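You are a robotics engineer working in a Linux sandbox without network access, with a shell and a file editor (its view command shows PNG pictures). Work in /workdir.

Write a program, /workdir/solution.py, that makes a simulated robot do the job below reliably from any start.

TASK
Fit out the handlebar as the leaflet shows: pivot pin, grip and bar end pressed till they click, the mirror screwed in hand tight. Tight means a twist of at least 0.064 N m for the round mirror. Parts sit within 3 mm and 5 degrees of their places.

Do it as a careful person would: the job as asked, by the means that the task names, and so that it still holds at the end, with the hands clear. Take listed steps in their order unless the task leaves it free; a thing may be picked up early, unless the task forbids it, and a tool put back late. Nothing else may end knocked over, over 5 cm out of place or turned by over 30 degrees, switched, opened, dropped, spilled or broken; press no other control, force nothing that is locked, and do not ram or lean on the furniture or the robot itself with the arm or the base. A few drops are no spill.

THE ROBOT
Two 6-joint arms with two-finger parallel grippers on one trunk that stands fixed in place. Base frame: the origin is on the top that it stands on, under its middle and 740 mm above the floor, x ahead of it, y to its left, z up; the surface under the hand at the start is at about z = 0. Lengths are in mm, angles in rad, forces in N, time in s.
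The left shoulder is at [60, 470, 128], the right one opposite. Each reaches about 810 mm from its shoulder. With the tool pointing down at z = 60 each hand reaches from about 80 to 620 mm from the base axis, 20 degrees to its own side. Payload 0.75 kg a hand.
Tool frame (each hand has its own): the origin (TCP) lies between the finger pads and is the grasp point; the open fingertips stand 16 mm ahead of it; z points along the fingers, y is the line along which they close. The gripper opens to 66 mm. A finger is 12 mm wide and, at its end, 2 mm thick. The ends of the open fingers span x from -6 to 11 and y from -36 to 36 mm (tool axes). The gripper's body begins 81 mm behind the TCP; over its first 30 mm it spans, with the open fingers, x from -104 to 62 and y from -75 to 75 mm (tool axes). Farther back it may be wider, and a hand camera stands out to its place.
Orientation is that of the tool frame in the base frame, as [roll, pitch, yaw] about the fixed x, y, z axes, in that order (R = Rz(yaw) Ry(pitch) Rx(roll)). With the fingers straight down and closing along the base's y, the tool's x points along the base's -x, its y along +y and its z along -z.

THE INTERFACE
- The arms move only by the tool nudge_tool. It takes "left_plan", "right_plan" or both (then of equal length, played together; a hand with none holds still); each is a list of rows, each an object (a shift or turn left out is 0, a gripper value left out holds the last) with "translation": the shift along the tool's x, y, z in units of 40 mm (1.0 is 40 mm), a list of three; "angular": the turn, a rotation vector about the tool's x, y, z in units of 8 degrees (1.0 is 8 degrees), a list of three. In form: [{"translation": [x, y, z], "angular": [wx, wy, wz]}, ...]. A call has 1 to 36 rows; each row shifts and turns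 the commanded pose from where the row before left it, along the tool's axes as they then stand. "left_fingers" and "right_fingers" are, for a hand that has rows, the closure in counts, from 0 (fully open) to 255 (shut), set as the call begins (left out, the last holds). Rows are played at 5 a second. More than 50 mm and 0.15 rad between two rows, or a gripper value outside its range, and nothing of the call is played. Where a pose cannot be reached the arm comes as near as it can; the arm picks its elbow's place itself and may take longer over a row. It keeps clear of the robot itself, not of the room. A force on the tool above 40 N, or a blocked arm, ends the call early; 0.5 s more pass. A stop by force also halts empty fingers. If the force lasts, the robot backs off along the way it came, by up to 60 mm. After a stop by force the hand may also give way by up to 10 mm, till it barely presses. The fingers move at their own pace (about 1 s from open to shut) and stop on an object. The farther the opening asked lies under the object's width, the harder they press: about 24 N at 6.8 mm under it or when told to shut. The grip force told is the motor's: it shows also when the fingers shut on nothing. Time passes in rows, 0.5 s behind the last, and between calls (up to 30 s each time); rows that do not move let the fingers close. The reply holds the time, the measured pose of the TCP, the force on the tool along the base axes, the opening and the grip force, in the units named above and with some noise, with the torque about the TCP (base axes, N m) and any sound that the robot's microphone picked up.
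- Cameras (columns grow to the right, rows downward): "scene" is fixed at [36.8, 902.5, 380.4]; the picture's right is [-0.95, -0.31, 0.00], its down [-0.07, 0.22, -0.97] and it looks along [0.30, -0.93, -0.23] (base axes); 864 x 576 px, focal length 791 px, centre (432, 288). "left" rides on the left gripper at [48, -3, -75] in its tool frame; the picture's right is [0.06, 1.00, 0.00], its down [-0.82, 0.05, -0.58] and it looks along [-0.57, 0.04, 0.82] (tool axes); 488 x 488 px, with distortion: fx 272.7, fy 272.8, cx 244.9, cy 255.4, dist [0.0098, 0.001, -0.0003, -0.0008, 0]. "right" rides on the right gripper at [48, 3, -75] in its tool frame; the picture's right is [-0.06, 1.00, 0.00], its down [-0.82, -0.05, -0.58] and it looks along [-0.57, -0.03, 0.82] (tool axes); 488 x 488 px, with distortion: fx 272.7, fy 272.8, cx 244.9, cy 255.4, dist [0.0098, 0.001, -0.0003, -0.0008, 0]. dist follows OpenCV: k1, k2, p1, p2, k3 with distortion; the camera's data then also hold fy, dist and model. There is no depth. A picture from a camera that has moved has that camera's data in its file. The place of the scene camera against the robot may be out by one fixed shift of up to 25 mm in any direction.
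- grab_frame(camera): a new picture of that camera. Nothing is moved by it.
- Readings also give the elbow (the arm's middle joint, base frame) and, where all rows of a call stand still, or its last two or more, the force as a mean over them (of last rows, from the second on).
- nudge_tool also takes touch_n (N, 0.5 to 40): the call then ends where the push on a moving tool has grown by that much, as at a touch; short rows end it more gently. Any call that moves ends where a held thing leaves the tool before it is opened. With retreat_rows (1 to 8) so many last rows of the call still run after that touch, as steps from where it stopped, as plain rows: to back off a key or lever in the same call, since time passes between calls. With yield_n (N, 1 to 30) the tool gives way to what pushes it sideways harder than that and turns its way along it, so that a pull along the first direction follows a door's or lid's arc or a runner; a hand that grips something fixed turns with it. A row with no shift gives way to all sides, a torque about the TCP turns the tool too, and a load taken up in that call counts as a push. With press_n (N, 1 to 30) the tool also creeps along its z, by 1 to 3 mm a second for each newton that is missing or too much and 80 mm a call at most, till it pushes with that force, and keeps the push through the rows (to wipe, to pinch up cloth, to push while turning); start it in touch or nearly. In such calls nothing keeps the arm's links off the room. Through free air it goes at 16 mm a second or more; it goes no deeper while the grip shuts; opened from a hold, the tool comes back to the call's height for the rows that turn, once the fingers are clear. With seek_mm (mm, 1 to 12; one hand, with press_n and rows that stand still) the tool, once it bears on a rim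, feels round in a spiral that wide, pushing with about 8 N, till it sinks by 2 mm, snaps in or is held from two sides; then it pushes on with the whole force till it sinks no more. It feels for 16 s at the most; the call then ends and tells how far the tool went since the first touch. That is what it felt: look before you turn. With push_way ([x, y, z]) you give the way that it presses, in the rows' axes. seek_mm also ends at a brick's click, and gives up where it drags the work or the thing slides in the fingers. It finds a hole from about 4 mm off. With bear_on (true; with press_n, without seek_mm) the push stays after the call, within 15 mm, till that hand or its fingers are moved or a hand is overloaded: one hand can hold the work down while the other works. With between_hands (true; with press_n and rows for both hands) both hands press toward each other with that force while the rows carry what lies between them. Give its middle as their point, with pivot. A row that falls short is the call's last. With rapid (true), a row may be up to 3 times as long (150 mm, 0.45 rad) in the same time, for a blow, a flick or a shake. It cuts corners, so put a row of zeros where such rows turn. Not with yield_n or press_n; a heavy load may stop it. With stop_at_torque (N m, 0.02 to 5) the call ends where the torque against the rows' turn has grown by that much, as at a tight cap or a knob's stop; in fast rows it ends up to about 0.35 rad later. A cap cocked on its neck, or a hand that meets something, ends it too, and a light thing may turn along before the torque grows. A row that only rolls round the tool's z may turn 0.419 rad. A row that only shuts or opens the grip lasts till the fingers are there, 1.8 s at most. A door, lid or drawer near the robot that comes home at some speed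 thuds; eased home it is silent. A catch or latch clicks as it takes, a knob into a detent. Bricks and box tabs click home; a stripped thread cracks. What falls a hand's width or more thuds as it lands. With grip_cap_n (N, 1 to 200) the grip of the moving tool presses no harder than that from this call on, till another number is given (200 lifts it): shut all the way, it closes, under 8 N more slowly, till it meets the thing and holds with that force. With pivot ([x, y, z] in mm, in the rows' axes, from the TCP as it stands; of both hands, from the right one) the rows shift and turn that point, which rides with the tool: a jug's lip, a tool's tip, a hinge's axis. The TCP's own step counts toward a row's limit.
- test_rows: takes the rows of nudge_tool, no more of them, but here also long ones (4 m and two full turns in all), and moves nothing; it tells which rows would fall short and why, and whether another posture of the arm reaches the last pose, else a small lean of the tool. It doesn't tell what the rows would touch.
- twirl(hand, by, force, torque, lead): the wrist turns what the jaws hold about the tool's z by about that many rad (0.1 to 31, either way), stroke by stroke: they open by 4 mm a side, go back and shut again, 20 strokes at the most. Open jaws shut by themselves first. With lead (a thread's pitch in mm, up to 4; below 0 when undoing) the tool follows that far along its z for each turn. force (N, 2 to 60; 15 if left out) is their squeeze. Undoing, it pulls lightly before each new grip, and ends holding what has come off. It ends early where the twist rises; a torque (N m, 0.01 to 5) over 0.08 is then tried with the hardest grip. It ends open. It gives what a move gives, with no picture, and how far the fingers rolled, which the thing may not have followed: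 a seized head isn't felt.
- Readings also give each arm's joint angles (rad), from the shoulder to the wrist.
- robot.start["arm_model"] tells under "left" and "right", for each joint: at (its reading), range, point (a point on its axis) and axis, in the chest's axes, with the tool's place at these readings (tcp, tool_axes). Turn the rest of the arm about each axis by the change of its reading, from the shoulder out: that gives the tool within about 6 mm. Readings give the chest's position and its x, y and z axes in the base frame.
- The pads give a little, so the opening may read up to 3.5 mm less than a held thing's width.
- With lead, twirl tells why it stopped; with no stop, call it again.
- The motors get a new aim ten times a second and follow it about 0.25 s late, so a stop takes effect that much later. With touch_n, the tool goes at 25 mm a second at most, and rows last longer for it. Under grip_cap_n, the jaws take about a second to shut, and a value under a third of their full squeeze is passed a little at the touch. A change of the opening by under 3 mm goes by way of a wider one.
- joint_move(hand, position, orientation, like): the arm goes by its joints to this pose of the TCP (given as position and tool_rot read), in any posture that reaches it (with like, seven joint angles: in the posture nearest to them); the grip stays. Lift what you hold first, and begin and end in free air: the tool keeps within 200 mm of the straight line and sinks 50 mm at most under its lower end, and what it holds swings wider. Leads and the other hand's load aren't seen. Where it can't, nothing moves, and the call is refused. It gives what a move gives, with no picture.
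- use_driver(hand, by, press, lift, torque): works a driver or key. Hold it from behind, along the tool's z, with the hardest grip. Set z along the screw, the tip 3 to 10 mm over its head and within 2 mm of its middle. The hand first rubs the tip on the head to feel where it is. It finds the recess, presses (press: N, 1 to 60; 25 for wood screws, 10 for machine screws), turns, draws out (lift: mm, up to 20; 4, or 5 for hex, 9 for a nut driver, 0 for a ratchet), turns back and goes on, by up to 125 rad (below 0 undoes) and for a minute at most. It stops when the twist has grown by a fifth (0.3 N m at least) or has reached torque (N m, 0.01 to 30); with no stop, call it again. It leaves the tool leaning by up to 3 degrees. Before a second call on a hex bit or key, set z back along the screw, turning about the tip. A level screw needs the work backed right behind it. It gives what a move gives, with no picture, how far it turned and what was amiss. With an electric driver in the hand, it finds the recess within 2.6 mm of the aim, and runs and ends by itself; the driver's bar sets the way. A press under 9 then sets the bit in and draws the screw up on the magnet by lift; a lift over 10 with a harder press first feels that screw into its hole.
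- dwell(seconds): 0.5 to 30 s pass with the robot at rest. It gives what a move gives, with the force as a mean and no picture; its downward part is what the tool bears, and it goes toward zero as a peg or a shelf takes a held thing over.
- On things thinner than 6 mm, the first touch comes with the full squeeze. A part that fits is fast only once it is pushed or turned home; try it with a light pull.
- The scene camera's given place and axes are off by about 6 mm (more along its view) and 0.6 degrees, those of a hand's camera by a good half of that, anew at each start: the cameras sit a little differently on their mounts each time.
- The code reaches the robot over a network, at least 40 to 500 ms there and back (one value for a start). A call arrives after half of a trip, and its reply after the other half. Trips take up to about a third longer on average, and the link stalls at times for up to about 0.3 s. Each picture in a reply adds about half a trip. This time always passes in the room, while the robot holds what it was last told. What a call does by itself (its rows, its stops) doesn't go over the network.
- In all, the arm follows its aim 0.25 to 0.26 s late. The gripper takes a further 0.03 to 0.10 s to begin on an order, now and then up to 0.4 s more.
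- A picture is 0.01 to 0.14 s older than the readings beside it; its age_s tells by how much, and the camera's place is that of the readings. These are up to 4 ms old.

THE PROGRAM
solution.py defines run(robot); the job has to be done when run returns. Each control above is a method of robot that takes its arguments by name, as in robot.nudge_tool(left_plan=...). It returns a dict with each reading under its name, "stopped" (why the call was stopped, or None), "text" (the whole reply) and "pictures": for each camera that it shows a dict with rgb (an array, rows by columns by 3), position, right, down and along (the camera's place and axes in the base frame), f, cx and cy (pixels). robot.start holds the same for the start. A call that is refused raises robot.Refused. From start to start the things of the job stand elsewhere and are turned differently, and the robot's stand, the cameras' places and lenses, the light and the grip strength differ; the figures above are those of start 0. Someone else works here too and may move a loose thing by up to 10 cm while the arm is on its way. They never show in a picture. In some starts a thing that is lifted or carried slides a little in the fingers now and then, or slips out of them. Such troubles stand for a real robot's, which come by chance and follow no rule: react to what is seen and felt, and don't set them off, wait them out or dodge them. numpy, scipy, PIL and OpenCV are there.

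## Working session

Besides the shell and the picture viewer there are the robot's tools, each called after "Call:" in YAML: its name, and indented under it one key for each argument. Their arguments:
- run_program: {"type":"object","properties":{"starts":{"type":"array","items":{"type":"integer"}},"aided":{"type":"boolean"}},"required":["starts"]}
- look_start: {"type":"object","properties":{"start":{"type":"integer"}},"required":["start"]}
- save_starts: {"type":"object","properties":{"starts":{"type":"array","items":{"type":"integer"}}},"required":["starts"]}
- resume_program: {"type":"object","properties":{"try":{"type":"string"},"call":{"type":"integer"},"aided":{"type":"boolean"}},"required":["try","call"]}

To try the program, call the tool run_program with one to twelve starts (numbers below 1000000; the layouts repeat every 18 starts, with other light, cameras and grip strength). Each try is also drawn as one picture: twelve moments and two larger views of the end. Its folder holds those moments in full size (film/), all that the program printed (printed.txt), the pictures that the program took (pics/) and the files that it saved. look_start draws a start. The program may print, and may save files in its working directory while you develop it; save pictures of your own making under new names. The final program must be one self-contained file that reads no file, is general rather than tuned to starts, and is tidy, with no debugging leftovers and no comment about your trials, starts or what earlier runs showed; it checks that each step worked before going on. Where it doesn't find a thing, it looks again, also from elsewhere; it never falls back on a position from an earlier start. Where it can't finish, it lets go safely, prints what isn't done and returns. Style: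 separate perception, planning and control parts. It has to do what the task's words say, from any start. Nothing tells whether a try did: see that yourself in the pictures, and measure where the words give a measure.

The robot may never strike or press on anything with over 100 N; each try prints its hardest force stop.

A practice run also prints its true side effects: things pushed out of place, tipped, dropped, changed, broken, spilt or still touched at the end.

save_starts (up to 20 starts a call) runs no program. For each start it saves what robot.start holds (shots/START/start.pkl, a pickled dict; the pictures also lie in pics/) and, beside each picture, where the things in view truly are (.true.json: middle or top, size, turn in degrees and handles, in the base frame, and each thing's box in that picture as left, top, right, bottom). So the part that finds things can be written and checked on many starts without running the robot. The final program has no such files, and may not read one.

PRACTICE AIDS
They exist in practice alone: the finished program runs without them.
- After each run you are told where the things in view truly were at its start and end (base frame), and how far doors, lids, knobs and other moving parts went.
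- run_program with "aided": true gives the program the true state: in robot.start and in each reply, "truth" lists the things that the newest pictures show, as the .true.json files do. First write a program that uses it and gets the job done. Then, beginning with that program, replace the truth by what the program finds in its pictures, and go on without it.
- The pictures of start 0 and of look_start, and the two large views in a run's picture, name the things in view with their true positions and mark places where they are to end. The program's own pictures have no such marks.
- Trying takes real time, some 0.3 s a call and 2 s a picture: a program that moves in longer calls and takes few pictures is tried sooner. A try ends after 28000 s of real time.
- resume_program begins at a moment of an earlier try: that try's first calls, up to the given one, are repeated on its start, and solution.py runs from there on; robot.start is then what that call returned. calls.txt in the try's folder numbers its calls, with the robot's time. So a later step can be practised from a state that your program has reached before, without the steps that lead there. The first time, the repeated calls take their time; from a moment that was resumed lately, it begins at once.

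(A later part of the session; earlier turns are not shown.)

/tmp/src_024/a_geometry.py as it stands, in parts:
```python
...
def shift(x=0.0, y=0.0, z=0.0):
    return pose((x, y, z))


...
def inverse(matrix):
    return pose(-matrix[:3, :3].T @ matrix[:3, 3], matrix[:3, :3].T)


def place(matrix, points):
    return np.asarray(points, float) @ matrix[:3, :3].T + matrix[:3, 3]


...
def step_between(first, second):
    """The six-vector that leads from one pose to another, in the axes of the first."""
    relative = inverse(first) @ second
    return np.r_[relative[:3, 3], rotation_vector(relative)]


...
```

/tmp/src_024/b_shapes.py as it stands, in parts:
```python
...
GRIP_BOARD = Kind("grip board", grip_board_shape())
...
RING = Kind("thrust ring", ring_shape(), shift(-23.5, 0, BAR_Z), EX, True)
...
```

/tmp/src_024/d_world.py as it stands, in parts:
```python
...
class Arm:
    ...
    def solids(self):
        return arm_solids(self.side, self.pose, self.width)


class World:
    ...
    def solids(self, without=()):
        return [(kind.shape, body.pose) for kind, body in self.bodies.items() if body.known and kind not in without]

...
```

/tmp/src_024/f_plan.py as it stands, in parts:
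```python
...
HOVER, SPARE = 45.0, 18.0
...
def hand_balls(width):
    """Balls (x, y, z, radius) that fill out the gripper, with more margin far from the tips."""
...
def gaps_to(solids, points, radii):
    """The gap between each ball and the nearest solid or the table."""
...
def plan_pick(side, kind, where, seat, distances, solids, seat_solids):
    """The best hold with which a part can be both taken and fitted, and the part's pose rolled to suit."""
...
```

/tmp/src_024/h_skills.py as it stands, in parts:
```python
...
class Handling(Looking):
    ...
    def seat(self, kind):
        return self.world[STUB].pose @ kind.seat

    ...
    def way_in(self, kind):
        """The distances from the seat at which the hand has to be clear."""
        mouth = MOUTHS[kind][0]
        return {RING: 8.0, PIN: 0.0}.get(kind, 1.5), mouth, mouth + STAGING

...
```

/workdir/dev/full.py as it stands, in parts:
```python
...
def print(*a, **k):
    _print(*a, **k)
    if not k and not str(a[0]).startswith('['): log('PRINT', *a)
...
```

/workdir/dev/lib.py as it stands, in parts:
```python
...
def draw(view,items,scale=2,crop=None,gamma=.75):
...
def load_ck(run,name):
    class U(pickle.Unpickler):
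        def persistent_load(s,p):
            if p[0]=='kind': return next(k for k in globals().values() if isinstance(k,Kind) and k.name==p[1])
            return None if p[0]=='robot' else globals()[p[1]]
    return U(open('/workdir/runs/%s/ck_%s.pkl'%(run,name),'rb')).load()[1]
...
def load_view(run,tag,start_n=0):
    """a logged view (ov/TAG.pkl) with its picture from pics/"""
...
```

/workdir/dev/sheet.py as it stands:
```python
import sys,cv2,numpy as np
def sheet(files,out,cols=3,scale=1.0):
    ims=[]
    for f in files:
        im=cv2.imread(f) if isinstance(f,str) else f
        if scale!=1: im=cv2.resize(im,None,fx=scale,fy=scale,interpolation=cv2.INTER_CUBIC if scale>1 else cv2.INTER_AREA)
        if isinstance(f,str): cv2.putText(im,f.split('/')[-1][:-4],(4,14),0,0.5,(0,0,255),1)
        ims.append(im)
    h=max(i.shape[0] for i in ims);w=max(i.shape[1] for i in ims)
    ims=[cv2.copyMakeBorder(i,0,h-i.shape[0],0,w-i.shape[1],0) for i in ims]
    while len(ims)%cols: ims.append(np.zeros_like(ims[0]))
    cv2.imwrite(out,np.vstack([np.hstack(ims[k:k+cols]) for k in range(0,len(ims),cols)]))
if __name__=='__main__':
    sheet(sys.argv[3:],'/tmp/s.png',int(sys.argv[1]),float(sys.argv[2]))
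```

```bash
cd /workdir; cat dev/lib.py dev/zoom.py dev/dry.py
```

```text
import sys,pickle,json,time,glob; sys.path.insert(0,'/workdir/dev')
for _f in sorted(glob.glob('/workdir/src/*.py')): exec(compile(open(_f).read(),_f,'exec'))
from sheet import sheet
from scipy.optimize import least_squares
cv2.setNumThreads(1)
np.set_printoptions(suppress=True,linewidth=200,precision=2)
class NS:
    def __init__(s,P): s.__dict__.update(P)
def draw(view,items,scale=2,crop=None,gamma=.75):
    im=(255*(np.clip(view.rgb[...,::-1],0,255)/255)**gamma).astype('uint8')
    im=cv2.resize(im,None,fx=scale,fy=scale,interpolation=cv2.INTER_CUBIC); allp=[]
    for k,(shape,where) in enumerate(items):
        e=outline(shape,where,view,3.0); px=view.pixels(place(where,e.points)); allp.append(px)
        for u in (px+.5)*scale-.5: cv2.circle(im,tuple(np.round(u*16).astype(int)),12,[(0,255,255),(255,0,255),(0,255,0),(0,128,255),(255,255,0)][k%5],-1,cv2.LINE_AA,4)
    if crop:
        px=np.vstack(allp); c=(px.min(0)+px.max(0))/2 if len(px) else np.array([244,244])
        if not np.isscalar(crop): c=view.pixels(np.array(crop[1],float)); crop=crop[0]
        a=np.clip(c-crop/2,0,view.size-crop).astype(int)*scale; im=im[a[1]:a[1]+crop*scale,a[0]:a[0]+crop*scale]
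    return im
def load_start(s): return pickle.load(open(f'/workdir/shots/{s}/start.pkl','rb'))
def truth(s):
    T={}
    for f in glob.glob(f'/workdir/shots/{s}/pics/*.true.json'): T.update({t['name']:t for t in json.load(open(f))['things']})
    return T
def labels(view,items):
    """per-pixel name of the nearest piece's (kind,paint)"""
    ys,xs=np.mgrid[0:488,0:488]; rays=view.rays(np.c_[xs.ravel(),ys.ravel()]); eye=view.camera[:3,3]
    best=np.full(len(rays),1e9); lab=np.zeros(len(rays),int); names=[None]
    for name,shape,where in items:
        back=inverse(where); e=place(back,eye); R=rays@back[:3,:3].T; Rn=R/np.linalg.norm(R,axis=1)[:,None]
        for pc in shape:
            c=pc.centre-e; near=np.flatnonzero(np.linalg.norm(c)**2-np.maximum(Rn@c,0)**2<pc.radius**2)
            st=pc.planes[:,:3]@e+pc.planes[:,3]; sl=R[near]@pc.planes[:,:3].T; cut=-st/np.where(abs(sl)<1e-9,1e-9,sl)
            en=np.where(sl<0,cut,0).max(1,initial=0); lv=np.where(sl>=0,cut,1e9).min(1,initial=1e9); hit=(en<lv)&(en<best[near])
            names.append((name,pc.paint)); best[near[hit]]=en[hit]; lab[near[hit]]=len(names)-1
    return lab.reshape(488,488),names
TN={'handlebar stub':STUB,'lever board':LEVER_BOARD,'grip board':GRIP_BOARD}
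def put_truth(w,T):
    for n,k in TN.items():
        if n in T: w.put(k,flat_pose(*T[n]['centre'][:2],T[n]['yaw']*DEG),flat_spread(3,1))
    for k,(b,p) in HOLDERS.items():
        if w[b].known: w.put(k,w[b].pose@p,spread(1,.7),w[b])
    if 'pivot pin' in T: w.put(PIN,shift(*T['pivot pin']['centre']),spread([3,3,.7],.2))
    if 'brake lever' in T:
        t=T['brake lever']; w.put(LEVER,flat_pose(*t['centre'][:2],t['yaw']*DEG,t['centre'][2])@shift(-73,-14,0),spread([3,3,2],[2+t['tilt']*.7,1.5+t['tilt']*.3,1.5]))
    if 'handlebar leaflet' in T:
        t=T['handlebar leaflet']; w.put(LEAFLET,flat_pose(*t['centre'][:2],(t['yaw']+90)*DEG)@shift(-96.5),flat_spread(3,1))
def load_ck(run,name):
    class U(pickle.Unpickler):
        def persistent_load(s,p):
            if p[0]=='kind': return next(k for k in globals().values() if isinstance(k,Kind) and k.name==p[1])
            return None if p[0]=='robot' else globals()[p[1]]
    return U(open('/workdir/runs/%s/ck_%s.pkl'%(run,name),'rb')).load()[1]
KINDS={k.name:k for k in list(globals().values()) if isinstance(k,Kind)}
def load_view(run,tag,start_n=0):
    """a logged view (ov/TAG.pkl) with its picture from pics/"""
    d=pickle.load(open(f'/workdir/runs/{run}/ov/{tag}.pkl','rb')); pic=dict(d['picture'])
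    import PIL.Image
    f=d.get('file')
    if f is None:
        c=[g for g in sorted(glob.glob(f'/workdir/runs/{run}/pics/*_{d["side"]}.json')) if np.allclose(json.load(open(g))['position'],pic['position'],atol=.06)]
        f=c[0][:-5]+'.png'
    pic['rgb']=np.array(PIL.Image.open(f).convert('RGB'))
    a=d['arms'][d['side']]; v=View(pic,a[0]@d['mount'],balance=d['balance'])
    v.covers=[(gripper_shape(round(a[1])),a[0])]; v.bodies=d['bodies']; v.arms=d['arms']; v.side=d['side']
    return v
def survey_views(s,run='021'):
    st,data,T=pickle.load(open(glob.glob(f'/workdir/runs/{run}*_start{s}/survey.pkl')[0],'rb'))
    w=World(st); steps=[(st,{k:st['pictures'][k] for k in SHOULDERS})]+data
    return w,steps,T
def ortho(view,z=0,x=(-100,900),y=(-800,700),mm=2.5):
    X,Y=np.meshgrid(np.arange(x[1],x[0],-mm),np.arange(y[1],y[0],-mm),indexing='ij'); P=np.dstack([X,Y,np.full(X.shape,z)])
    loc=place(inverse(view.camera),P); px=view.project(loc); im=view.sample(view.rgb,px); im[loc[...,2]<20]=0
    return np.clip(im,0,255).astype('uint8')[...,::-1]
class Plan2D:
    """top view: robot at the bottom, its left to the left"""
    def __init__(s,k=.8): s.k=k; s.im=np.full((int(700*k),int(900*k),3),255,'uint8')
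    def px(s,q): q=np.array(q)[...,:2]; return np.round(np.stack([450-q[...,1],680-q[...,0]],-1)*s.k).astype('int32')
    def shape(s,shape,where,c=(0,0,0)):
        for p in shape:
            q=place(where,p.points)[:,:2]; cv2.polylines(s.im,[s.px(q[ConvexHull(q).vertices])],True,c,1,cv2.LINE_AA)
    def line(s,q,c): cv2.polylines(s.im,[s.px(q)],False,c,2,cv2.LINE_AA); cv2.circle(s.im,tuple(s.px(q[0])),4,c,-1)
    def world(s,w):
        for k,b in w.bodies.items():
            if b.known and k is not STAND: s.shape(k.shape,b.pose)
"""zoom.py RUN KIND px x,y,z(stub frame) TAG... : raw and overlaid crops"""
import sys; exec(open('/workdir/dev/lib.py').read())
run,kind,px,pt=sys.argv[1],KINDS[sys.argv[2]],int(sys.argv[3]),np.array(eval(sys.argv[4]),float); ims=[]
for tag in sys.argv[5:]:
    v=load_view(run,tag); S=v.bodies[STUB.name]; c=place(S,pt); sc=max(1,round(480/px))
    print(tag,'eye in stub frame',place(inverse(S),v.camera[:3,3]).round(),'range',np.linalg.norm(v.camera[:3,3]-c).round())
    items=[(STUB.shape,S)]+([(kind.shape,v.bodies[kind.name])] if kind.name in v.bodies else [])
    a=draw(v,[(STUB.shape[:1],shift(0,0,-5000))],sc,(px,c)); b=draw(v,items,sc,(px,c)); ims.append(np.vstack([a,b]))
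cv2.imwrite('/tmp/s.png',np.hstack(ims))
"""planning-only dry run: ideal arms, perfect knowledge. dry.py [-v] starts..."""
import sys; exec(open('/workdir/dev/lib.py').read())
V='-v' in sys.argv; EXTRA={2:(267,144,17),3:(193,236,17),9:(420,180,17),12:(400,130,17),17:(200,200,17)}
class FakeRobot:
    class Refused(Exception): pass
    def __init__(s,st): s.start=st
def set_arm(arm,tool,width=None):
    arm.reading=tool; arm.joints=solve_joints(arm.side,tool); arm._model=arm.model(tool)
    if width is not None: arm.width=width
STAT={}
def play(self,aims,**o):
    for h,p in aims.items():
        set_arm(h.arm,p[-1]); h.command=p[-1]; STAT['rows']=STAT.get('rows',0)+len(p)
        room=joint_room(solve_joints(h.side,np.array(p))).min()
        if room<-.13: print('    LIMIT',h.side,round(room,2))
Rig.play=play; Rig.call=lambda s,*a,**k:None; Rig.pictures=lambda s,*sides:{}
Hand.aim=lambda s,j,force=0:posture(s.side,j).tool; Hand.fix_command=lambda s:None
Hand.settle=lambda s,goal,*a,**k:set_arm(s.arm,goal)
Arm.find_mount=lambda s,p:None
W=[20]
def grip(s,width,cap=0): s.arm.width=min(width,66) if width else W[0]-1
Hand.grip=grip
Looking.look=lambda s,*a,**k:({},True); Looking.sees=lambda s,*a,**k:True
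Fitting.watch=lambda s,*a,**k:True
_hover=Handling.hover
def hover(s,side,kind):
    hold,goal=_hover(s,side,kind); W[0]=hold.width; T=hold.tool
    OUT.append('%s[%s x%.0f lean %.0f cost %.1f open %.0f'%(kind.name.split()[-1],side[0],T[0,3],np.degrees(np.arccos(min(1,-goal[2,2]))),hold.cost,hold.opening)); return hold,goal
Handling.hover=hover
_post=Fitting.post_observer
def post(s,side,kind):
    _post(s,side,kind); e=place(inverse(s.seat(kind)),s.eye(OTHER[side]))-kind.axis*MOUTHS[kind][0]-MOUTHS[kind][1]
    OUT[-1]+=' fit lean %.0f obs %.0f el %.0f az %.0f]'%(np.degrees(np.arccos(min(1,-s.hands[side].pose[2,2]))),np.linalg.norm(e),np.degrees(np.arcsin(e[2]/np.linalg.norm(e))),np.degrees(np.arctan2(e[1],e[0])))
Fitting.post_observer=post
_drive=Fitting.drive
def drive(s,side,kind):
    s.advance(side,kind,8 if kind is RING else 0); s.rig.clicked=True; return True
Fitting.drive=drive
_turn=Fitting.turn_mirror; N=[0]
def turn(s,side,*a,**k): s.advance(side,MIRROR,1); _turn(s,side,*a,**k); N[0]+=1; return N[0]>2
Fitting.turn_mirror=turn
_slide=Handling.slide_stub
def slide(s,path,chosen):
    _slide(s,path,chosen); OUT.append('slide->%s'%(s.stub_spot()/(1,1,DEG)).round())
Handling.slide_stub=slide
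Job.survey=lambda s:[set_arm(s.world.arms[k],overhead(k,*SURVEY[1])) for k in SHOULDERS]
TRIES=1
def make(s):
    st=load_start(s); job=Job(FakeRobot(st)); T=truth(s); put_truth(job.world,T); w=job.world
    if not w[PIN].known: w.put(PIN,shift(*EXTRA[s]),spread(1,1))
    if not w[LEAFLET].known: w.put(LEAFLET,flat_pose(620-96,0,0),spread(1,1))
    t=T['brake lever']
    if t['tilt']>2:
        def hang(p):
            L=flat_pose(*t['centre'][:2],t['yaw']*DEG,t['centre'][2])@spin((np.cos(p),np.sin(p),0),t['tilt']*DEG)@shift(-73,-14,0)
            pts=place(L,part_points(LEVER)); return L,gaps_to(w.solids([LEVER]),pts,np.zeros(len(pts))).min()
        w.put(LEVER,max((hang(p) for p in np.arange(72)*5*DEG),key=lambda a:a[1])[0],spread(1,1))
    return job
if __name__=='__main__':
  for s in [int(a) for a in sys.argv[1:] if a[0]!='-'] or range(18):
    OUT=[]; N[0]=0; STAT.clear(); t0=time.time(); job=make(s); print('START',s,end=' '); job.carry_out()
    print('    ',('\n     ' if V else ' ').join(OUT if V else OUT[:-5]),'%ds'%(time.time()-t0),STAT,flush=True)
```

```bash
cd /workdir; sed -n '/^\[170 /,/^\[178 /p' runs/024_start12/log.txt | cut -c1-200; cat > /tmp/z12.py <<'E'
exec(open('/workdir/dev/lib.py').read())
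job=load_ck('024_start12','5'); w=job.world
v=load_view('024_start12','170_r'); R=v.bodies[RING.name]; T=v.arms['right'][0]
print('tool in ring', step_between(R,T)); print('ring',R[:3,3],'axis',R[:3,0]); print('tool',T)
plan=plan_pick('right',RING,w[RING].pose,job.seat(RING),job.way_in(RING),w.solids([RING]),w.solids([RING]))
h,rolled=plan; print(h); G=rolled@h.tool; print(G); print('in board', inverse(w[GRIP_BOARD].pose)@G)
ims=[]
for tag in ('167_r','170_r','185_r','188_r'):
    v=load_view('024_start12',tag); ims.append(draw(v,[(GRIP_BOARD.shape,v.bodies[GRIP_BOARD.name]),(RING.shape,v.bodies[RING.name])],3,(160,R[:3,3])))
cv2.imwrite('/tmp/s.png',np.hstack(ims))
E
OMP_NUM_THREADS=1 python /tmp/z12.py
```

```text
[170 561s]   see 170_r handlebar stub OK sup 0.83 n 95 like 0.75  moved [ 0.2  0.6 -0.8] [ 0.1 -0.  -0. ]
[170 561s]   see 170_r thrust ring OK sup 0.89 n 74 like 0.96  moved [-0.2  0.4  0.3] [ 0.  -0.1  0. ]
[171 562s]    call nudge_tool L [306.7, 56.5, 162.5] [0.0, -0.5, 0.3] 65.5 R [199.9, -354.8, 80.6] [1.2, -0.3, -0.4] 53.9 t 366.3
[172 564s]    call nudge_tool L [306.7, 56.5, 162.6] [-1.1, 0.0, 0.1] 65.5 R [188.2, -350.4, 52.2] [0.1, 0.6, -0.2] 53.9 t 368.3
[172 564s]   settle right True 0 from [ 0.7 -1.2 -0.2] [ 0.3  0.  -0.4] to [ 0.7 -1.2 -0.2] [ 0.3  0.  -0.4] trim [0. 0. 0. 0. 0. 0.]
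[173 566s]    call nudge_tool L [306.7, 56.5, 162.6] [0.1, -0.2, 0.4] 65.5 R [184.1, -347.9, 38.7] [0.1, 1.3, -0.3] 53.9 t 370.5
[174 567s]    call nudge_tool L [306.7, 56.5, 162.7] [-1.0, 0.1, 0.9] 65.5 R [184.1, -348.0, 38.7] [0.6, 0.7, -0.3] 53.9 t 372.0
[175 568s]    call nudge_tool L [306.7, 56.5, 162.7] [0.3, 0.2, 0.2] 65.5 R [182.6, -348.5, 39.2] [-1.8, -1.2, 0.2] 53.9 t 373.4
[175 568s]   settle right True 2 from [ 0.1 -2.3  0.1] [ 0.3  0.  -0.4] to [ 0.4 -0.6  0.1] [-0.1  0.  -0.4] trim [0.  0.  0.  0.5 1.9 2. ]
[176 570s]    call nudge_tool L [306.7, 56.5, 162.7] [-0.1, -0.8, -0.4] 65.5 R [183.7, -347.7, 38.9] [2.4, -0.1, 0.2] 24.5 t 374.9
[177 572s]    call nudge_tool L [306.7, 56.4, 162.7] [0.3, -0.5, 0.2] 65.5 R [183.8, -347.7, 38.8] [1.4, 0.1, 1.6] 54.6 t 376.3
[178 574s]    call nudge_tool L [306.7, 56.3, 163.0] [1.2, 0.1, 0.3] 65.5 R [197.6, -354.1, 80.0] [-2.8, -0.5, -1.1] 54.6 t 378.6
tool in ring [11.15 20.54 51.25  2.78 -0.04 -0.3 ]
ring [ 172.11 -353.37   30.08] axis [ 0.22 -0.98  0.01]
tool [[   0.15   -0.92   -0.37  194.45]
 [  -0.97   -0.21    0.13 -359.4 ]
 [  -0.2     0.33   -0.92   81.44]
 [   0.      0.      0.      1.  ]]
Hold(tool=array([[ 0.98,  0.  , -0.21,  0.33],
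       [ 0.  , -1.  ,  0.  , -0.  ],
       [-0.21, -0.  , -0.98, 11.18],
       [ 0.  ,  0.  ,  0.  ,  1.  ]]), cost=0.09, width=36, opening=54.0)
[[   0.99   -0.07    0.13  182.24]
 [  -0.07   -1.     -0.01 -113.96]
 [   0.13    0.     -0.99   34.62]
 [   0.      0.      0.      1.  ]]
in board [[   0.29    0.96    0.04 -291.22]
 [   0.95   -0.29    0.12  -28.32]
 [   0.13    0.     -0.99   34.6 ]
 [   0.      0.      0.      1.  ]]
```

View /tmp/s.png

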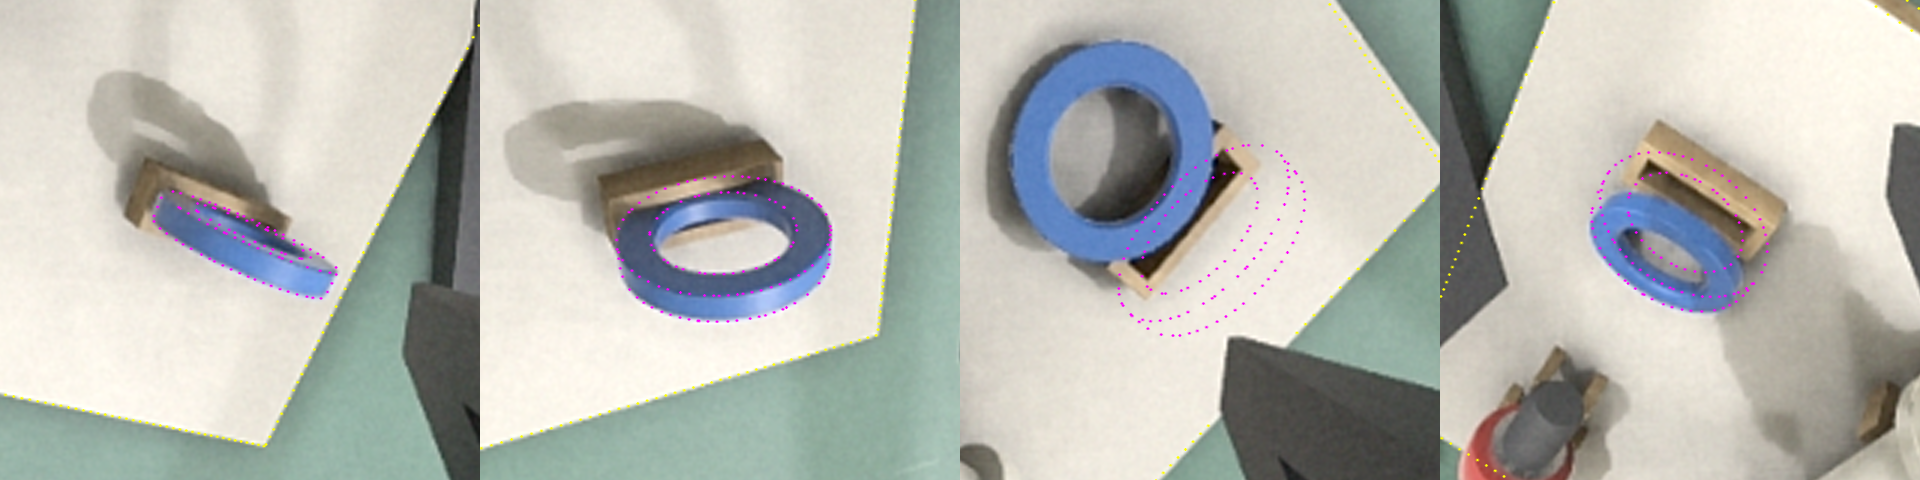

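```bash
cd /workdir; cat > /tmp/z12.py <<'E'
exec(open('/workdir/dev/lib.py').read())
job=load_ck('024_start12','5'); w=job.world
v=load_view('024_start12','170_r'); R=v.bodies[RING.name]; T=v.arms['right'][0]@shift(z=HOVER); B=v.bodies[GRIP_BOARD.name]
print('tool in board',(inverse(B)@T).round(2))
for wd in (54,48,42,38,36,34,30):
    b=hand_balls(wd); print(wd, gaps_to([(GRIP_BOARD.shape,B)],place(T,b[:,:3]),b[:,3]).min().round(1))
E
OMP_NUM_THREADS=1 python /tmp/z12.py; grep -v "call " runs/024_start4/log.txt | awk '/STEP fit the bar end/{p=1} p' | cut -c1-190 | head -120
```

```text
tool in board [[  0.98   0.01  -0.2  -58.37]
 [ -0.06  -0.94  -0.33 -89.09]
 [ -0.2    0.33  -0.92  39.94]
 [  0.     0.     0.     1.  ]]
54 5.8
48 6.2
42 4.8
38 2.9
36 2.0
34 1.0
30 -0.5
[505 1694s] STEP fit the bar end True sim 1132 s cpu 197 s
[505 1694s]   TRUE red bar end [99.7  0.2 85. ] yaw 89.0 tilt 90 stub [263.0, -10.0, 57.0] -97.0
[505 1694s] checkpoint 9
[505 1694s] > locate left mirror
[508 1706s]   see 508_l handlebar stub OK sup 0.82 n 164 like 0.70  moved [-0.3 -0.3 -0.4] [ 0.   0.  -0.1]
[508 1707s]   see 508_l mirror OK sup 0.73 n 123 like 0.62  moved [ 0.3 -0.4  0.7] [-0.3 -0.2 -0.2]
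[508 1707s] > take left mirror
[508 1707s] > hover left mirror
[511 1716s]   see 511_l handlebar stub OK sup 0.76 n 279 like 0.79  moved [-0.4  0.1 -0.9] [-0.1  0.1  0. ]
[511 1716s]   see 511_l mirror OK sup 0.74 n 96 like 0.87  moved [-0.1  0.6 -0.3] [0.4 0.1 0.2]
[513 1721s]   settle left True 0 from [ 0.4 -0.6 -0.2] [ 0.2  0.1 -0.1] to [ 0.4 -0.6 -0.2] [ 0.2  0.1 -0.1] trim [ 0.  0.  0.  0.  0. -0.]
[514 1723s]   settle left True 0 from [0.1 0.5 0.5] [ 0.1  0.1 -0.1] to [0.1 0.5 0.5] [ 0.1  0.1 -0.1] trim [ 0.  0.  0.  0.  0. -0.]
[516 1729s] > present left mirror
[518 1750s] > post_observer left mirror
[522 1772s]   see 522_r handlebar stub OK sup 0.76 n 337 like 0.75  moved [ 0.8 -0.1  0.3] [ 0.  -0.2 -0. ]
[522 1772s]   see 522_l handlebar stub OK sup 0.91 n 112 like 0.84  moved [-0.6  0.8 -0.6] [ 0.1  0.  -0.1]
[522 1773s]   see 522_r mirror OK sup 0.78 n 41 like 0.99 S moved [ 0.6 -1.4 -0.3] [-0.6 -0.2 -0. ]
[522 1773s]   see 522_l mirror OK sup 0.67 n 145 like 0.77  moved [-3.8  3.9  0.8] [ 1.5  1.9 -0. ]
[522 1773s]   see 522_r mirror OK sup 0.80 n 41 like 0.96 S moved [ 1.3 -2.  -0.6] [-0.9 -1.  -0.2]
[522 1773s]   see 522_l mirror OK sup 0.67 n 145 like 0.78  moved [-4.3  4.4  1.1] [1.7 2.6 0.2]
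[522 1773s]   see 522_r mirror OK sup 0.84 n 37 like 0.97 S moved [ 3.6 -4.3 -0.2] [-2.1 -1.9  0.6]
[522 1773s]   see 522_l mirror OK sup 0.69 n 145 like 0.78 S moved [-6.4  7.   1.2] [ 3.   3.5 -0.6]
[522 1773s] watched True mirror d 32.4 aside [ 2.1 -1.7  0. ] ang [-0.7 -1.5  0. ] F [ 0.  0. -2.] w 19.2
[522 1773s] > enter left mirror
[522 1773s] > line_up left mirror
[526 1787s]   see 526_r handlebar stub OK sup 0.74 n 335 like 0.76  moved [0.2 0.  0.1] [ 0. -0. -0.]
[526 1787s]   see 526_l handlebar stub OK sup 0.88 n 121 like 0.82  moved [ 0.1 -0.2 -0.1] [-0.  0. -0.]
[526 1787s]   see 526_r mirror OK sup 0.78 n 60 like 0.87  moved [ 0.1 -0.5  0.2] [-0.1 -0.1 -0. ]
[526 1787s]   see 526_l mirror OK sup 0.70 n 145 like 0.78  moved [-0.6  0.7  0.1] [0.3 0.2 0.1]
[526 1787s] watched True mirror d 17.1 aside [ 1.4 -1.   0. ] ang [-0.4  0.   0. ] F [6. 4. 2.] w 19.2
[531 1803s]   settle left False 4 from [ 0.8 -1.   1. ] [ 0.1 -0.  -0. ] to [ 1.5 -0.  -2.2] [-0.3 -0.2  0. ] trim [ 0.  -2.2  2.   2.2  0.  -0. ]
[534 1810s]   see 534_r handlebar stub OK sup 0.76 n 331 like 0.76  moved [ 0.  -0.   0.1] [ 0. -0.  0.]
[534 1810s]   see 534_l handlebar stub OK sup 0.89 n 122 like 0.82  moved [ 0.1 -0.1 -0. ] [-0.  0. -0.]
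[534 1810s]   see 534_r mirror OK sup 0.84 n 61 like 0.89  moved [ 0.8 -0.2  0.5] [-0.1 -0.3 -0. ]
[534 1811s]   see 534_l mirror OK sup 0.70 n 145 like 0.77  moved [-0.4  0.5 -0.1] [0.2 0.2 0.1]
[534 1811s] watched True mirror d 15.9 aside [ 1.  -0.5  0. ] ang [-0.4  0.2  0. ] F [-1. -2. -3.] w 19.2
[539 1826s]   settle left False 4 from [ 0.8 -0.8  0.5] [ 0.1 -0.2 -0. ] to [1.  0.1 0.5] [-0.  -0.1  0.1] trim [ 0.  -2.8  2.7  2.8  0.   0.4]
[542 1832s]   see 542_r handlebar stub OK sup 0.76 n 323 like 0.75  moved [0.1 0.1 0. ] [ 0. -0.  0.]
[542 1833s]   see 542_l handlebar stub OK sup 0.89 n 118 like 0.79  moved [-0.2  0.1 -0.1] [ 0.  0. -0.]
[542 1833s]   see 542_r mirror OK sup 0.80 n 65 like 0.82  moved [-0.2 -0.4  0.2] [-0.1  0.  -0. ]
[542 1833s]   see 542_l mirror OK sup 0.71 n 145 like 0.74  moved [-0.4  0.5 -0.1] [0.2 0.2 0.1]
[542 1833s] watched True mirror d 13.1 aside [1.5 0.  0. ] ang [-0.1 -0.2  0. ] F [-2. -2. -4.] w 19.2
[543 1839s] adv to 5.0 f 2 mirror d 11.7 aside [ 1.3 -0.2  0. ] ang [ 0.5 -0.7  0. ] F [11.  6.  7.] w 19.2
[543 1839s] wiggle mirror
[544 1854s] wiggled mirror d 11.9 aside [-2.4  2.6  0. ] ang [0.2 0.  0. ] F [-9. -5. -1.] w 19.2
[545 1859s] adv to 4.0 f 2 mirror d 11.7 aside [-1.1  2.6  0. ] ang [ 0.8 -0.2  0. ] F [ 5.  6. 17.] w 19.2
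[548 1868s]   see 548_r handlebar stub OK sup 0.77 n 320 like 0.75  moved [0.1 0.  0. ] [ 0. -0.  0.]
[548 1869s]   see 548_l handlebar stub OK sup 0.92 n 124 like 0.83  moved [ 0.1  0.1 -0.1] [-0. -0.  0.]
[548 1869s]   see 548_r mirror OK sup 0.80 n 71 like 0.83  moved [ 2.7 -0.7  0.3] [-0.3 -1.3 -0.1]
[548 1869s]   see 548_l mirror OK sup 0.71 n 146 like 0.75  moved [-0.8  1.  -0.1] [0.4 0.4 0.2]
[548 1869s] watched True mirror d 12.2 aside [-2.7  1.6  0. ] ang [0.4 0.7 0. ] F [ 4.  5. 16.] w 19.2
[549 1877s] adv to 15.0 f 0 mirror d 19.0 aside [-0.5 -0.7  0. ] ang [0.1 0.  0. ] F [-4. -3. -3.] w 19.2
[549 1877s] > line_up left mirror
[553 1892s]   settle left True 3 from [0.3 0.9 0.6] [-0.1 -0.1  0.1] to [ 0.4  0.2 -0.5] [ 0.3 -0.3  0.3] trim [ 0.  -2.9  2.4  1.2  0.   1. ]
[556 1899s]   see 556_r handlebar stub OK sup 0.77 n 324 like 0.77  moved [0. 0. 0.] [ 0. -0.  0.]
[556 1899s]   see 556_l handlebar stub OK sup 0.90 n 115 like 0.83  moved [ 0.3 -0.3  0. ] [-0. -0. -0.]
[556 1900s]   see 556_r mirror OK sup 0.79 n 62 like 0.84  moved [ 0.2 -0.3  0. ] [-0.1 -0.1 -0. ]
[556 1900s]   see 556_l mirror OK sup 0.74 n 146 like 0.77  moved [-0.3  0.4 -0.1] [0.1 0.2 0.1]
[556 1900s] watched True mirror d 13.7 aside [-0.2  1.8  0. ] ang [0.2 0.2 0. ] F [-0.  1. -2.] w 19.2
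[557 1906s] adv to 5.0 f 2 mirror d 12.2 aside [-0.1  1.7  0. ] ang [ 0.3 -0.5  0. ] F [9. 6. 8.] w 19.2
[557 1906s] wiggle mirror
[558 1920s] wiggled mirror d 12.8 aside [-2.5  1.9  0. ] ang [ 0. -0.  0.] F [-9. -5. -1.] w 19.2
[559 1925s] adv to 4.0 f 2 mirror d 12.1 aside [0.6 2.  0. ] ang [ 0.7 -0.6  0. ] F [ 6.  5. 19.] w 19.2
[562 1935s]   see 562_r handlebar stub OK sup 0.76 n 323 like 0.75  moved [0.1 0.  0. ] [ 0. -0.  0.]
[562 1935s]   see 562_l handlebar stub OK sup 0.92 n 119 like 0.82  moved [-0.5  0.  -0.1] [-0.   0.1  0. ]
[562 1935s]   see 562_r mirror OK sup 0.80 n 70 like 0.83  moved [ 4.  -0.9  0.4] [-0.4 -2.  -0.1]
[562 1936s]   see 562_l mirror OK sup 0.75 n 147 like 0.76  moved [-0.5  0.7 -0. ] [0.3 0.2 0.1]
[562 1936s] watched True mirror d 12.5 aside [-2.3  1.   0. ] ang [0.3 1.  0. ] F [ 5.  4. 19.] w 19.2
[563 1944s] adv to 15.0 f 0 mirror d 12.4 aside [-0.6 -0.4  0. ] ang [-0.2  0.2  0. ] F [ 7.  3. -1.] w 19.2
[563 1944s] > line_up left mirror
[567 1960s]   settle left False 4 from [1.3 0.3 0.6] [-0.1 -0.3  0. ] to [0.9 0.  0.6] [-0.1 -0.2  0.1] trim [ 0.  -3.3  2.7  2.5  0.   1.9]
[570 1968s]   see 570_r handlebar stub OK sup 0.77 n 319 like 0.75  moved [0. 0. 0.] [ 0. -0.  0.]
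[570 1968s]   see 570_l handlebar stub OK sup 0.92 n 111 like 0.84  moved [ 0.5 -0.1  0. ] [-0.  -0.1 -0. ]
[570 1969s]   see 570_r mirror OK sup 0.78 n 71 like 0.85  moved [ 0.4 -0.3 -0.1] [-0.1 -0.2 -0. ]
[570 1969s]   see 570_l mirror OK sup 0.77 n 146 like 0.77  moved [-0.2  0.2 -0. ] [0.1 0.1 0. ]
[570 1969s] watched True mirror d 12.4 aside [-1.3  0.   0. ] ang [-0.2  0.1  0. ] F [3. 2. 2.] w 19.2
[571 1975s] adv to 5.0 f 2 mirror d 12.2 aside [-1.5  0.5  0. ] ang [ 0.4 -0.5  0. ] F [9. 6. 8.] w 19.2
[571 1975s] wiggle mirror
[572 1988s] wiggled mirror d 11.0 aside [-3.9  2.5  0. ] ang [0.  0.5 0. ] F [-11.  -5.  -2.] w 19.4
[573 1994s] adv to 4.0 f 2 mirror d 3.0 aside [-3.8  2.4  0. ] ang [0.  0.5 0. ] F [8. 8. 5.] w 19.2
[576 2003s]   see 576_r handlebar stub OK sup 0.76 n 313 like 0.77  moved [ 0. -0.  0.] [ 0. -0.  0.]
[576 2004s]   see 576_l handlebar stub OK sup 0.92 n 119 like 0.86  moved [-0.1  0.1 -0.1] [-0.  0.  0.]
[576 2004s]   see 576_r mirror OK sup 0.83 n 71 like 0.75  moved [3.3 1.  0.3] [ 0.6 -2.2 -0.4]
[576 2004s]   see 576_l mirror OK sup 0.74 n 147 like 0.76  moved [ 0.8 -1.   0. ] [-0.5 -0.1  0.4]
[576 2004s] watched True mirror d 3.4 aside [-7.6  0.9  0. ] ang [-0.7  2.7  0. ] F [7. 7. 2.] w 19.4
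[577 2014s] adv to 15.0 f 0 mirror d 15.2 aside [-0.8  0.6  0. ] ang [0.  0.1 0. ] F [9. 6. 3.] w 19.4
[577 2014s] > line_up left mirror
[578 2018s]   settle left True 1 from [ 0.1 -2.1 -2.1] [ 0.  -0.1  0. ] to [ 0.5 -0.8 -1.1] [-0.4 -0.2 -0.1] trim [ 0.  -2.9  2.7  2.4  0.   1.9]
[581 2025s]   see 581_r handlebar stub OK sup 0.77 n 326 like 0.75  moved [ 0. -0.  0.] [ 0. -0.  0.]
[581 2026s]   see 581_l handlebar stub OK sup 0.92 n 106 like 0.81  moved [0.2 0.3 0. ] [ 0. -0.  0.]
[581 2026s]   see 581_r mirror OK sup 0.81 n 72 like 0.85  moved [ 1.3 -0.  -0. ] [ 0.  -0.5 -0. ]
[581 2026s]   see 581_l mirror OK sup 0.76 n 147 like 0.76  moved [-0.1  0.1 -0.1] [0.  0.1 0. ]
[581 2026s] watched True mirror d 14.4 aside [-1.4 -2.1  0. ] ang [-0.6  0.4  0. ] F [-0. -1. -2.] w 19.4
[585 2040s]   settle left False 4 from [-0.2 -0.7 -1.4] [-0.4 -0.6 -0. ] to [ 0.5 -1.3 -0.7] [-0.4 -0.6 -0. ] trim [ 0.  -2.7  1.8  2.4 -2.8  1.9]
[588 2046s]   see 588_r handlebar stub OK sup 0.75 n 324 like 0.77  moved [ 0.  0. -0.] [ 0. -0.  0.]
[588 2046s]   see 588_l handlebar stub OK sup 0.91 n 107 like 0.75  moved [-0.1 -0.1  0. ] [-0.  0.  0.]
[588 2047s]   see 588_r mirror OK sup 0.81 n 70 like 0.88  moved [ 0.3 -0.2 -0.1] [-0.1 -0.1 -0. ]
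[588 2047s]   see 588_l mirror OK sup 0.76 n 147 like 0.76  moved [-0.1  0.2 -0. ] [0.1 0.1 0. ]
[588 2047s] watched True mirror d 14.0 aside [-0.8 -1.1  0. ] ang [-0.5  0.4  0. ] F [-2. -0. -4.] w 19.4
[589 2052s] adv to 5.0 f 2 mirror d 12.1 aside [-0.2 -0.2  0. ] ang [ 0.8 -0.6  0. ] F [8. 5. 8.] w 19.4
[589 2052s] wiggle mirror
[590 2066s] wiggled mirror d 12.2 aside [-0.8  0.   0. ] ang [-0.  -0.1  0. ] F [-9. -6.  1.] w 19.4
[591 2070s] adv to 4.0 f 2 mirror d 11.8 aside [2.1 1.8 0. ] ang [ 0.5 -0.8  0. ] F [ 5.  4. 18.] w 19.2
[594 2080s]   see 594_r handlebar stub OK sup 0.75 n 323 like 0.76  moved [ 0. -0. -0.] [ 0. -0.  0.]
[594 2080s]   see 594_l handlebar stub OK sup 0.92 n 101 like 0.77  moved [ 0.1 -0.1 -0. ] [-0. -0. -0.]
[594 2080s]   see 594_r mirror OK sup 0.77 n 72 like 0.84  moved [6.3 0.2 0.5] [ 0.1 -3.  -0. ]
[594 2081s]   see 594_l mirror OK sup 0.73 n 148 like 0.79  moved [-0.6  0.8  0. ] [ 0.4  0.1 -0.1]
[594 2081s] watched True mirror d 12.3 aside [-2.8 -0.9  0. ] ang [-0.9  1.7  0. ] F [ 5.  3. 18.] w 19.2
[595 2089s] adv to 15.0 f 0 mirror d 15.0 aside [1.3 0.2 0. ] ang [ 0.  -0.1  0. ] F [10.  6.  4.] w 19.2
[595 2089s] > line_up left mirror
[596 2092s]   settle left True 1 from [-0.  -0.2 -2. ] [ 0.   0.1 -0. ] to [ 0.2 -0.4  0.7] [-0.1 -0.2  0.1] trim [ 0.  -3.1  1.8  2.4 -2.8  0.9]
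[599 2100s]   see 599_r handlebar stub OK sup 0.75 n 321 like 0.75  moved [ 0. -0.  0.] [ 0. -0.  0.]
[599 2100s]   see 599_l handlebar stub OK sup 0.92 n 88 like 0.79  moved [-0.1  0.   0. ] [-0. -0. -0.]
[599 2100s]   see 599_l lever board NO sup 0.95 n 38 like 0.56  moved [0. 0. 0.] [0. 0. 0.]
[599 2100s]   see 599_r mirror OK sup 0.82 n 68 like 0.80  moved [ 0.4 -0.3  0. ] [-0.1 -0.2 -0. ]
[599 2100s]   see 599_l mirror OK sup 0.74 n 148 like 0.78  moved [-0.  0. -0.] [0. 0. 0.]
[599 2100s] watched True mirror d 12.5 aside [0.9 0.3 0. ] ang [-0.1  0.4  0. ] F [ 2.  0. -2.] w 19.2
[600 2107s] adv to 5.0 f 2 mirror d 12.2 aside [1.1 1.1 0. ] ang [ 0.5 -0.6  0. ] F [7. 5. 8.] w 19.2
[600 2107s] wiggle mirror
[601 2120s] wiggled mirror d 12.1 aside [-1.   2.3  0. ] ang [ 0.2 -0.   0. ] F [-8. -4. -0.] w 19.2
```

```bash
cd /workdir; OMP_NUM_THREADS=1 python dev/zoom.py 024_start4 mirror 160 -74,0,135 534_r 548_r 576_r 594_r; cp /tmp/s.png /tmp/a.png; python dev/sheet.py 2 0.8 runs/024_start4/ov/534_r.jpg runs/024_start4/ov/534_l.jpg
```

```text
534_r eye in stub frame [ 60. -79. 165.] range 158.0
548_r eye in stub frame [ 60. -79. 166.] range 159.0
576_r eye in stub frame [ 60. -79. 167.] range 158.0
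594_r eye in stub frame [ 60. -79. 167.] range 159.0
```

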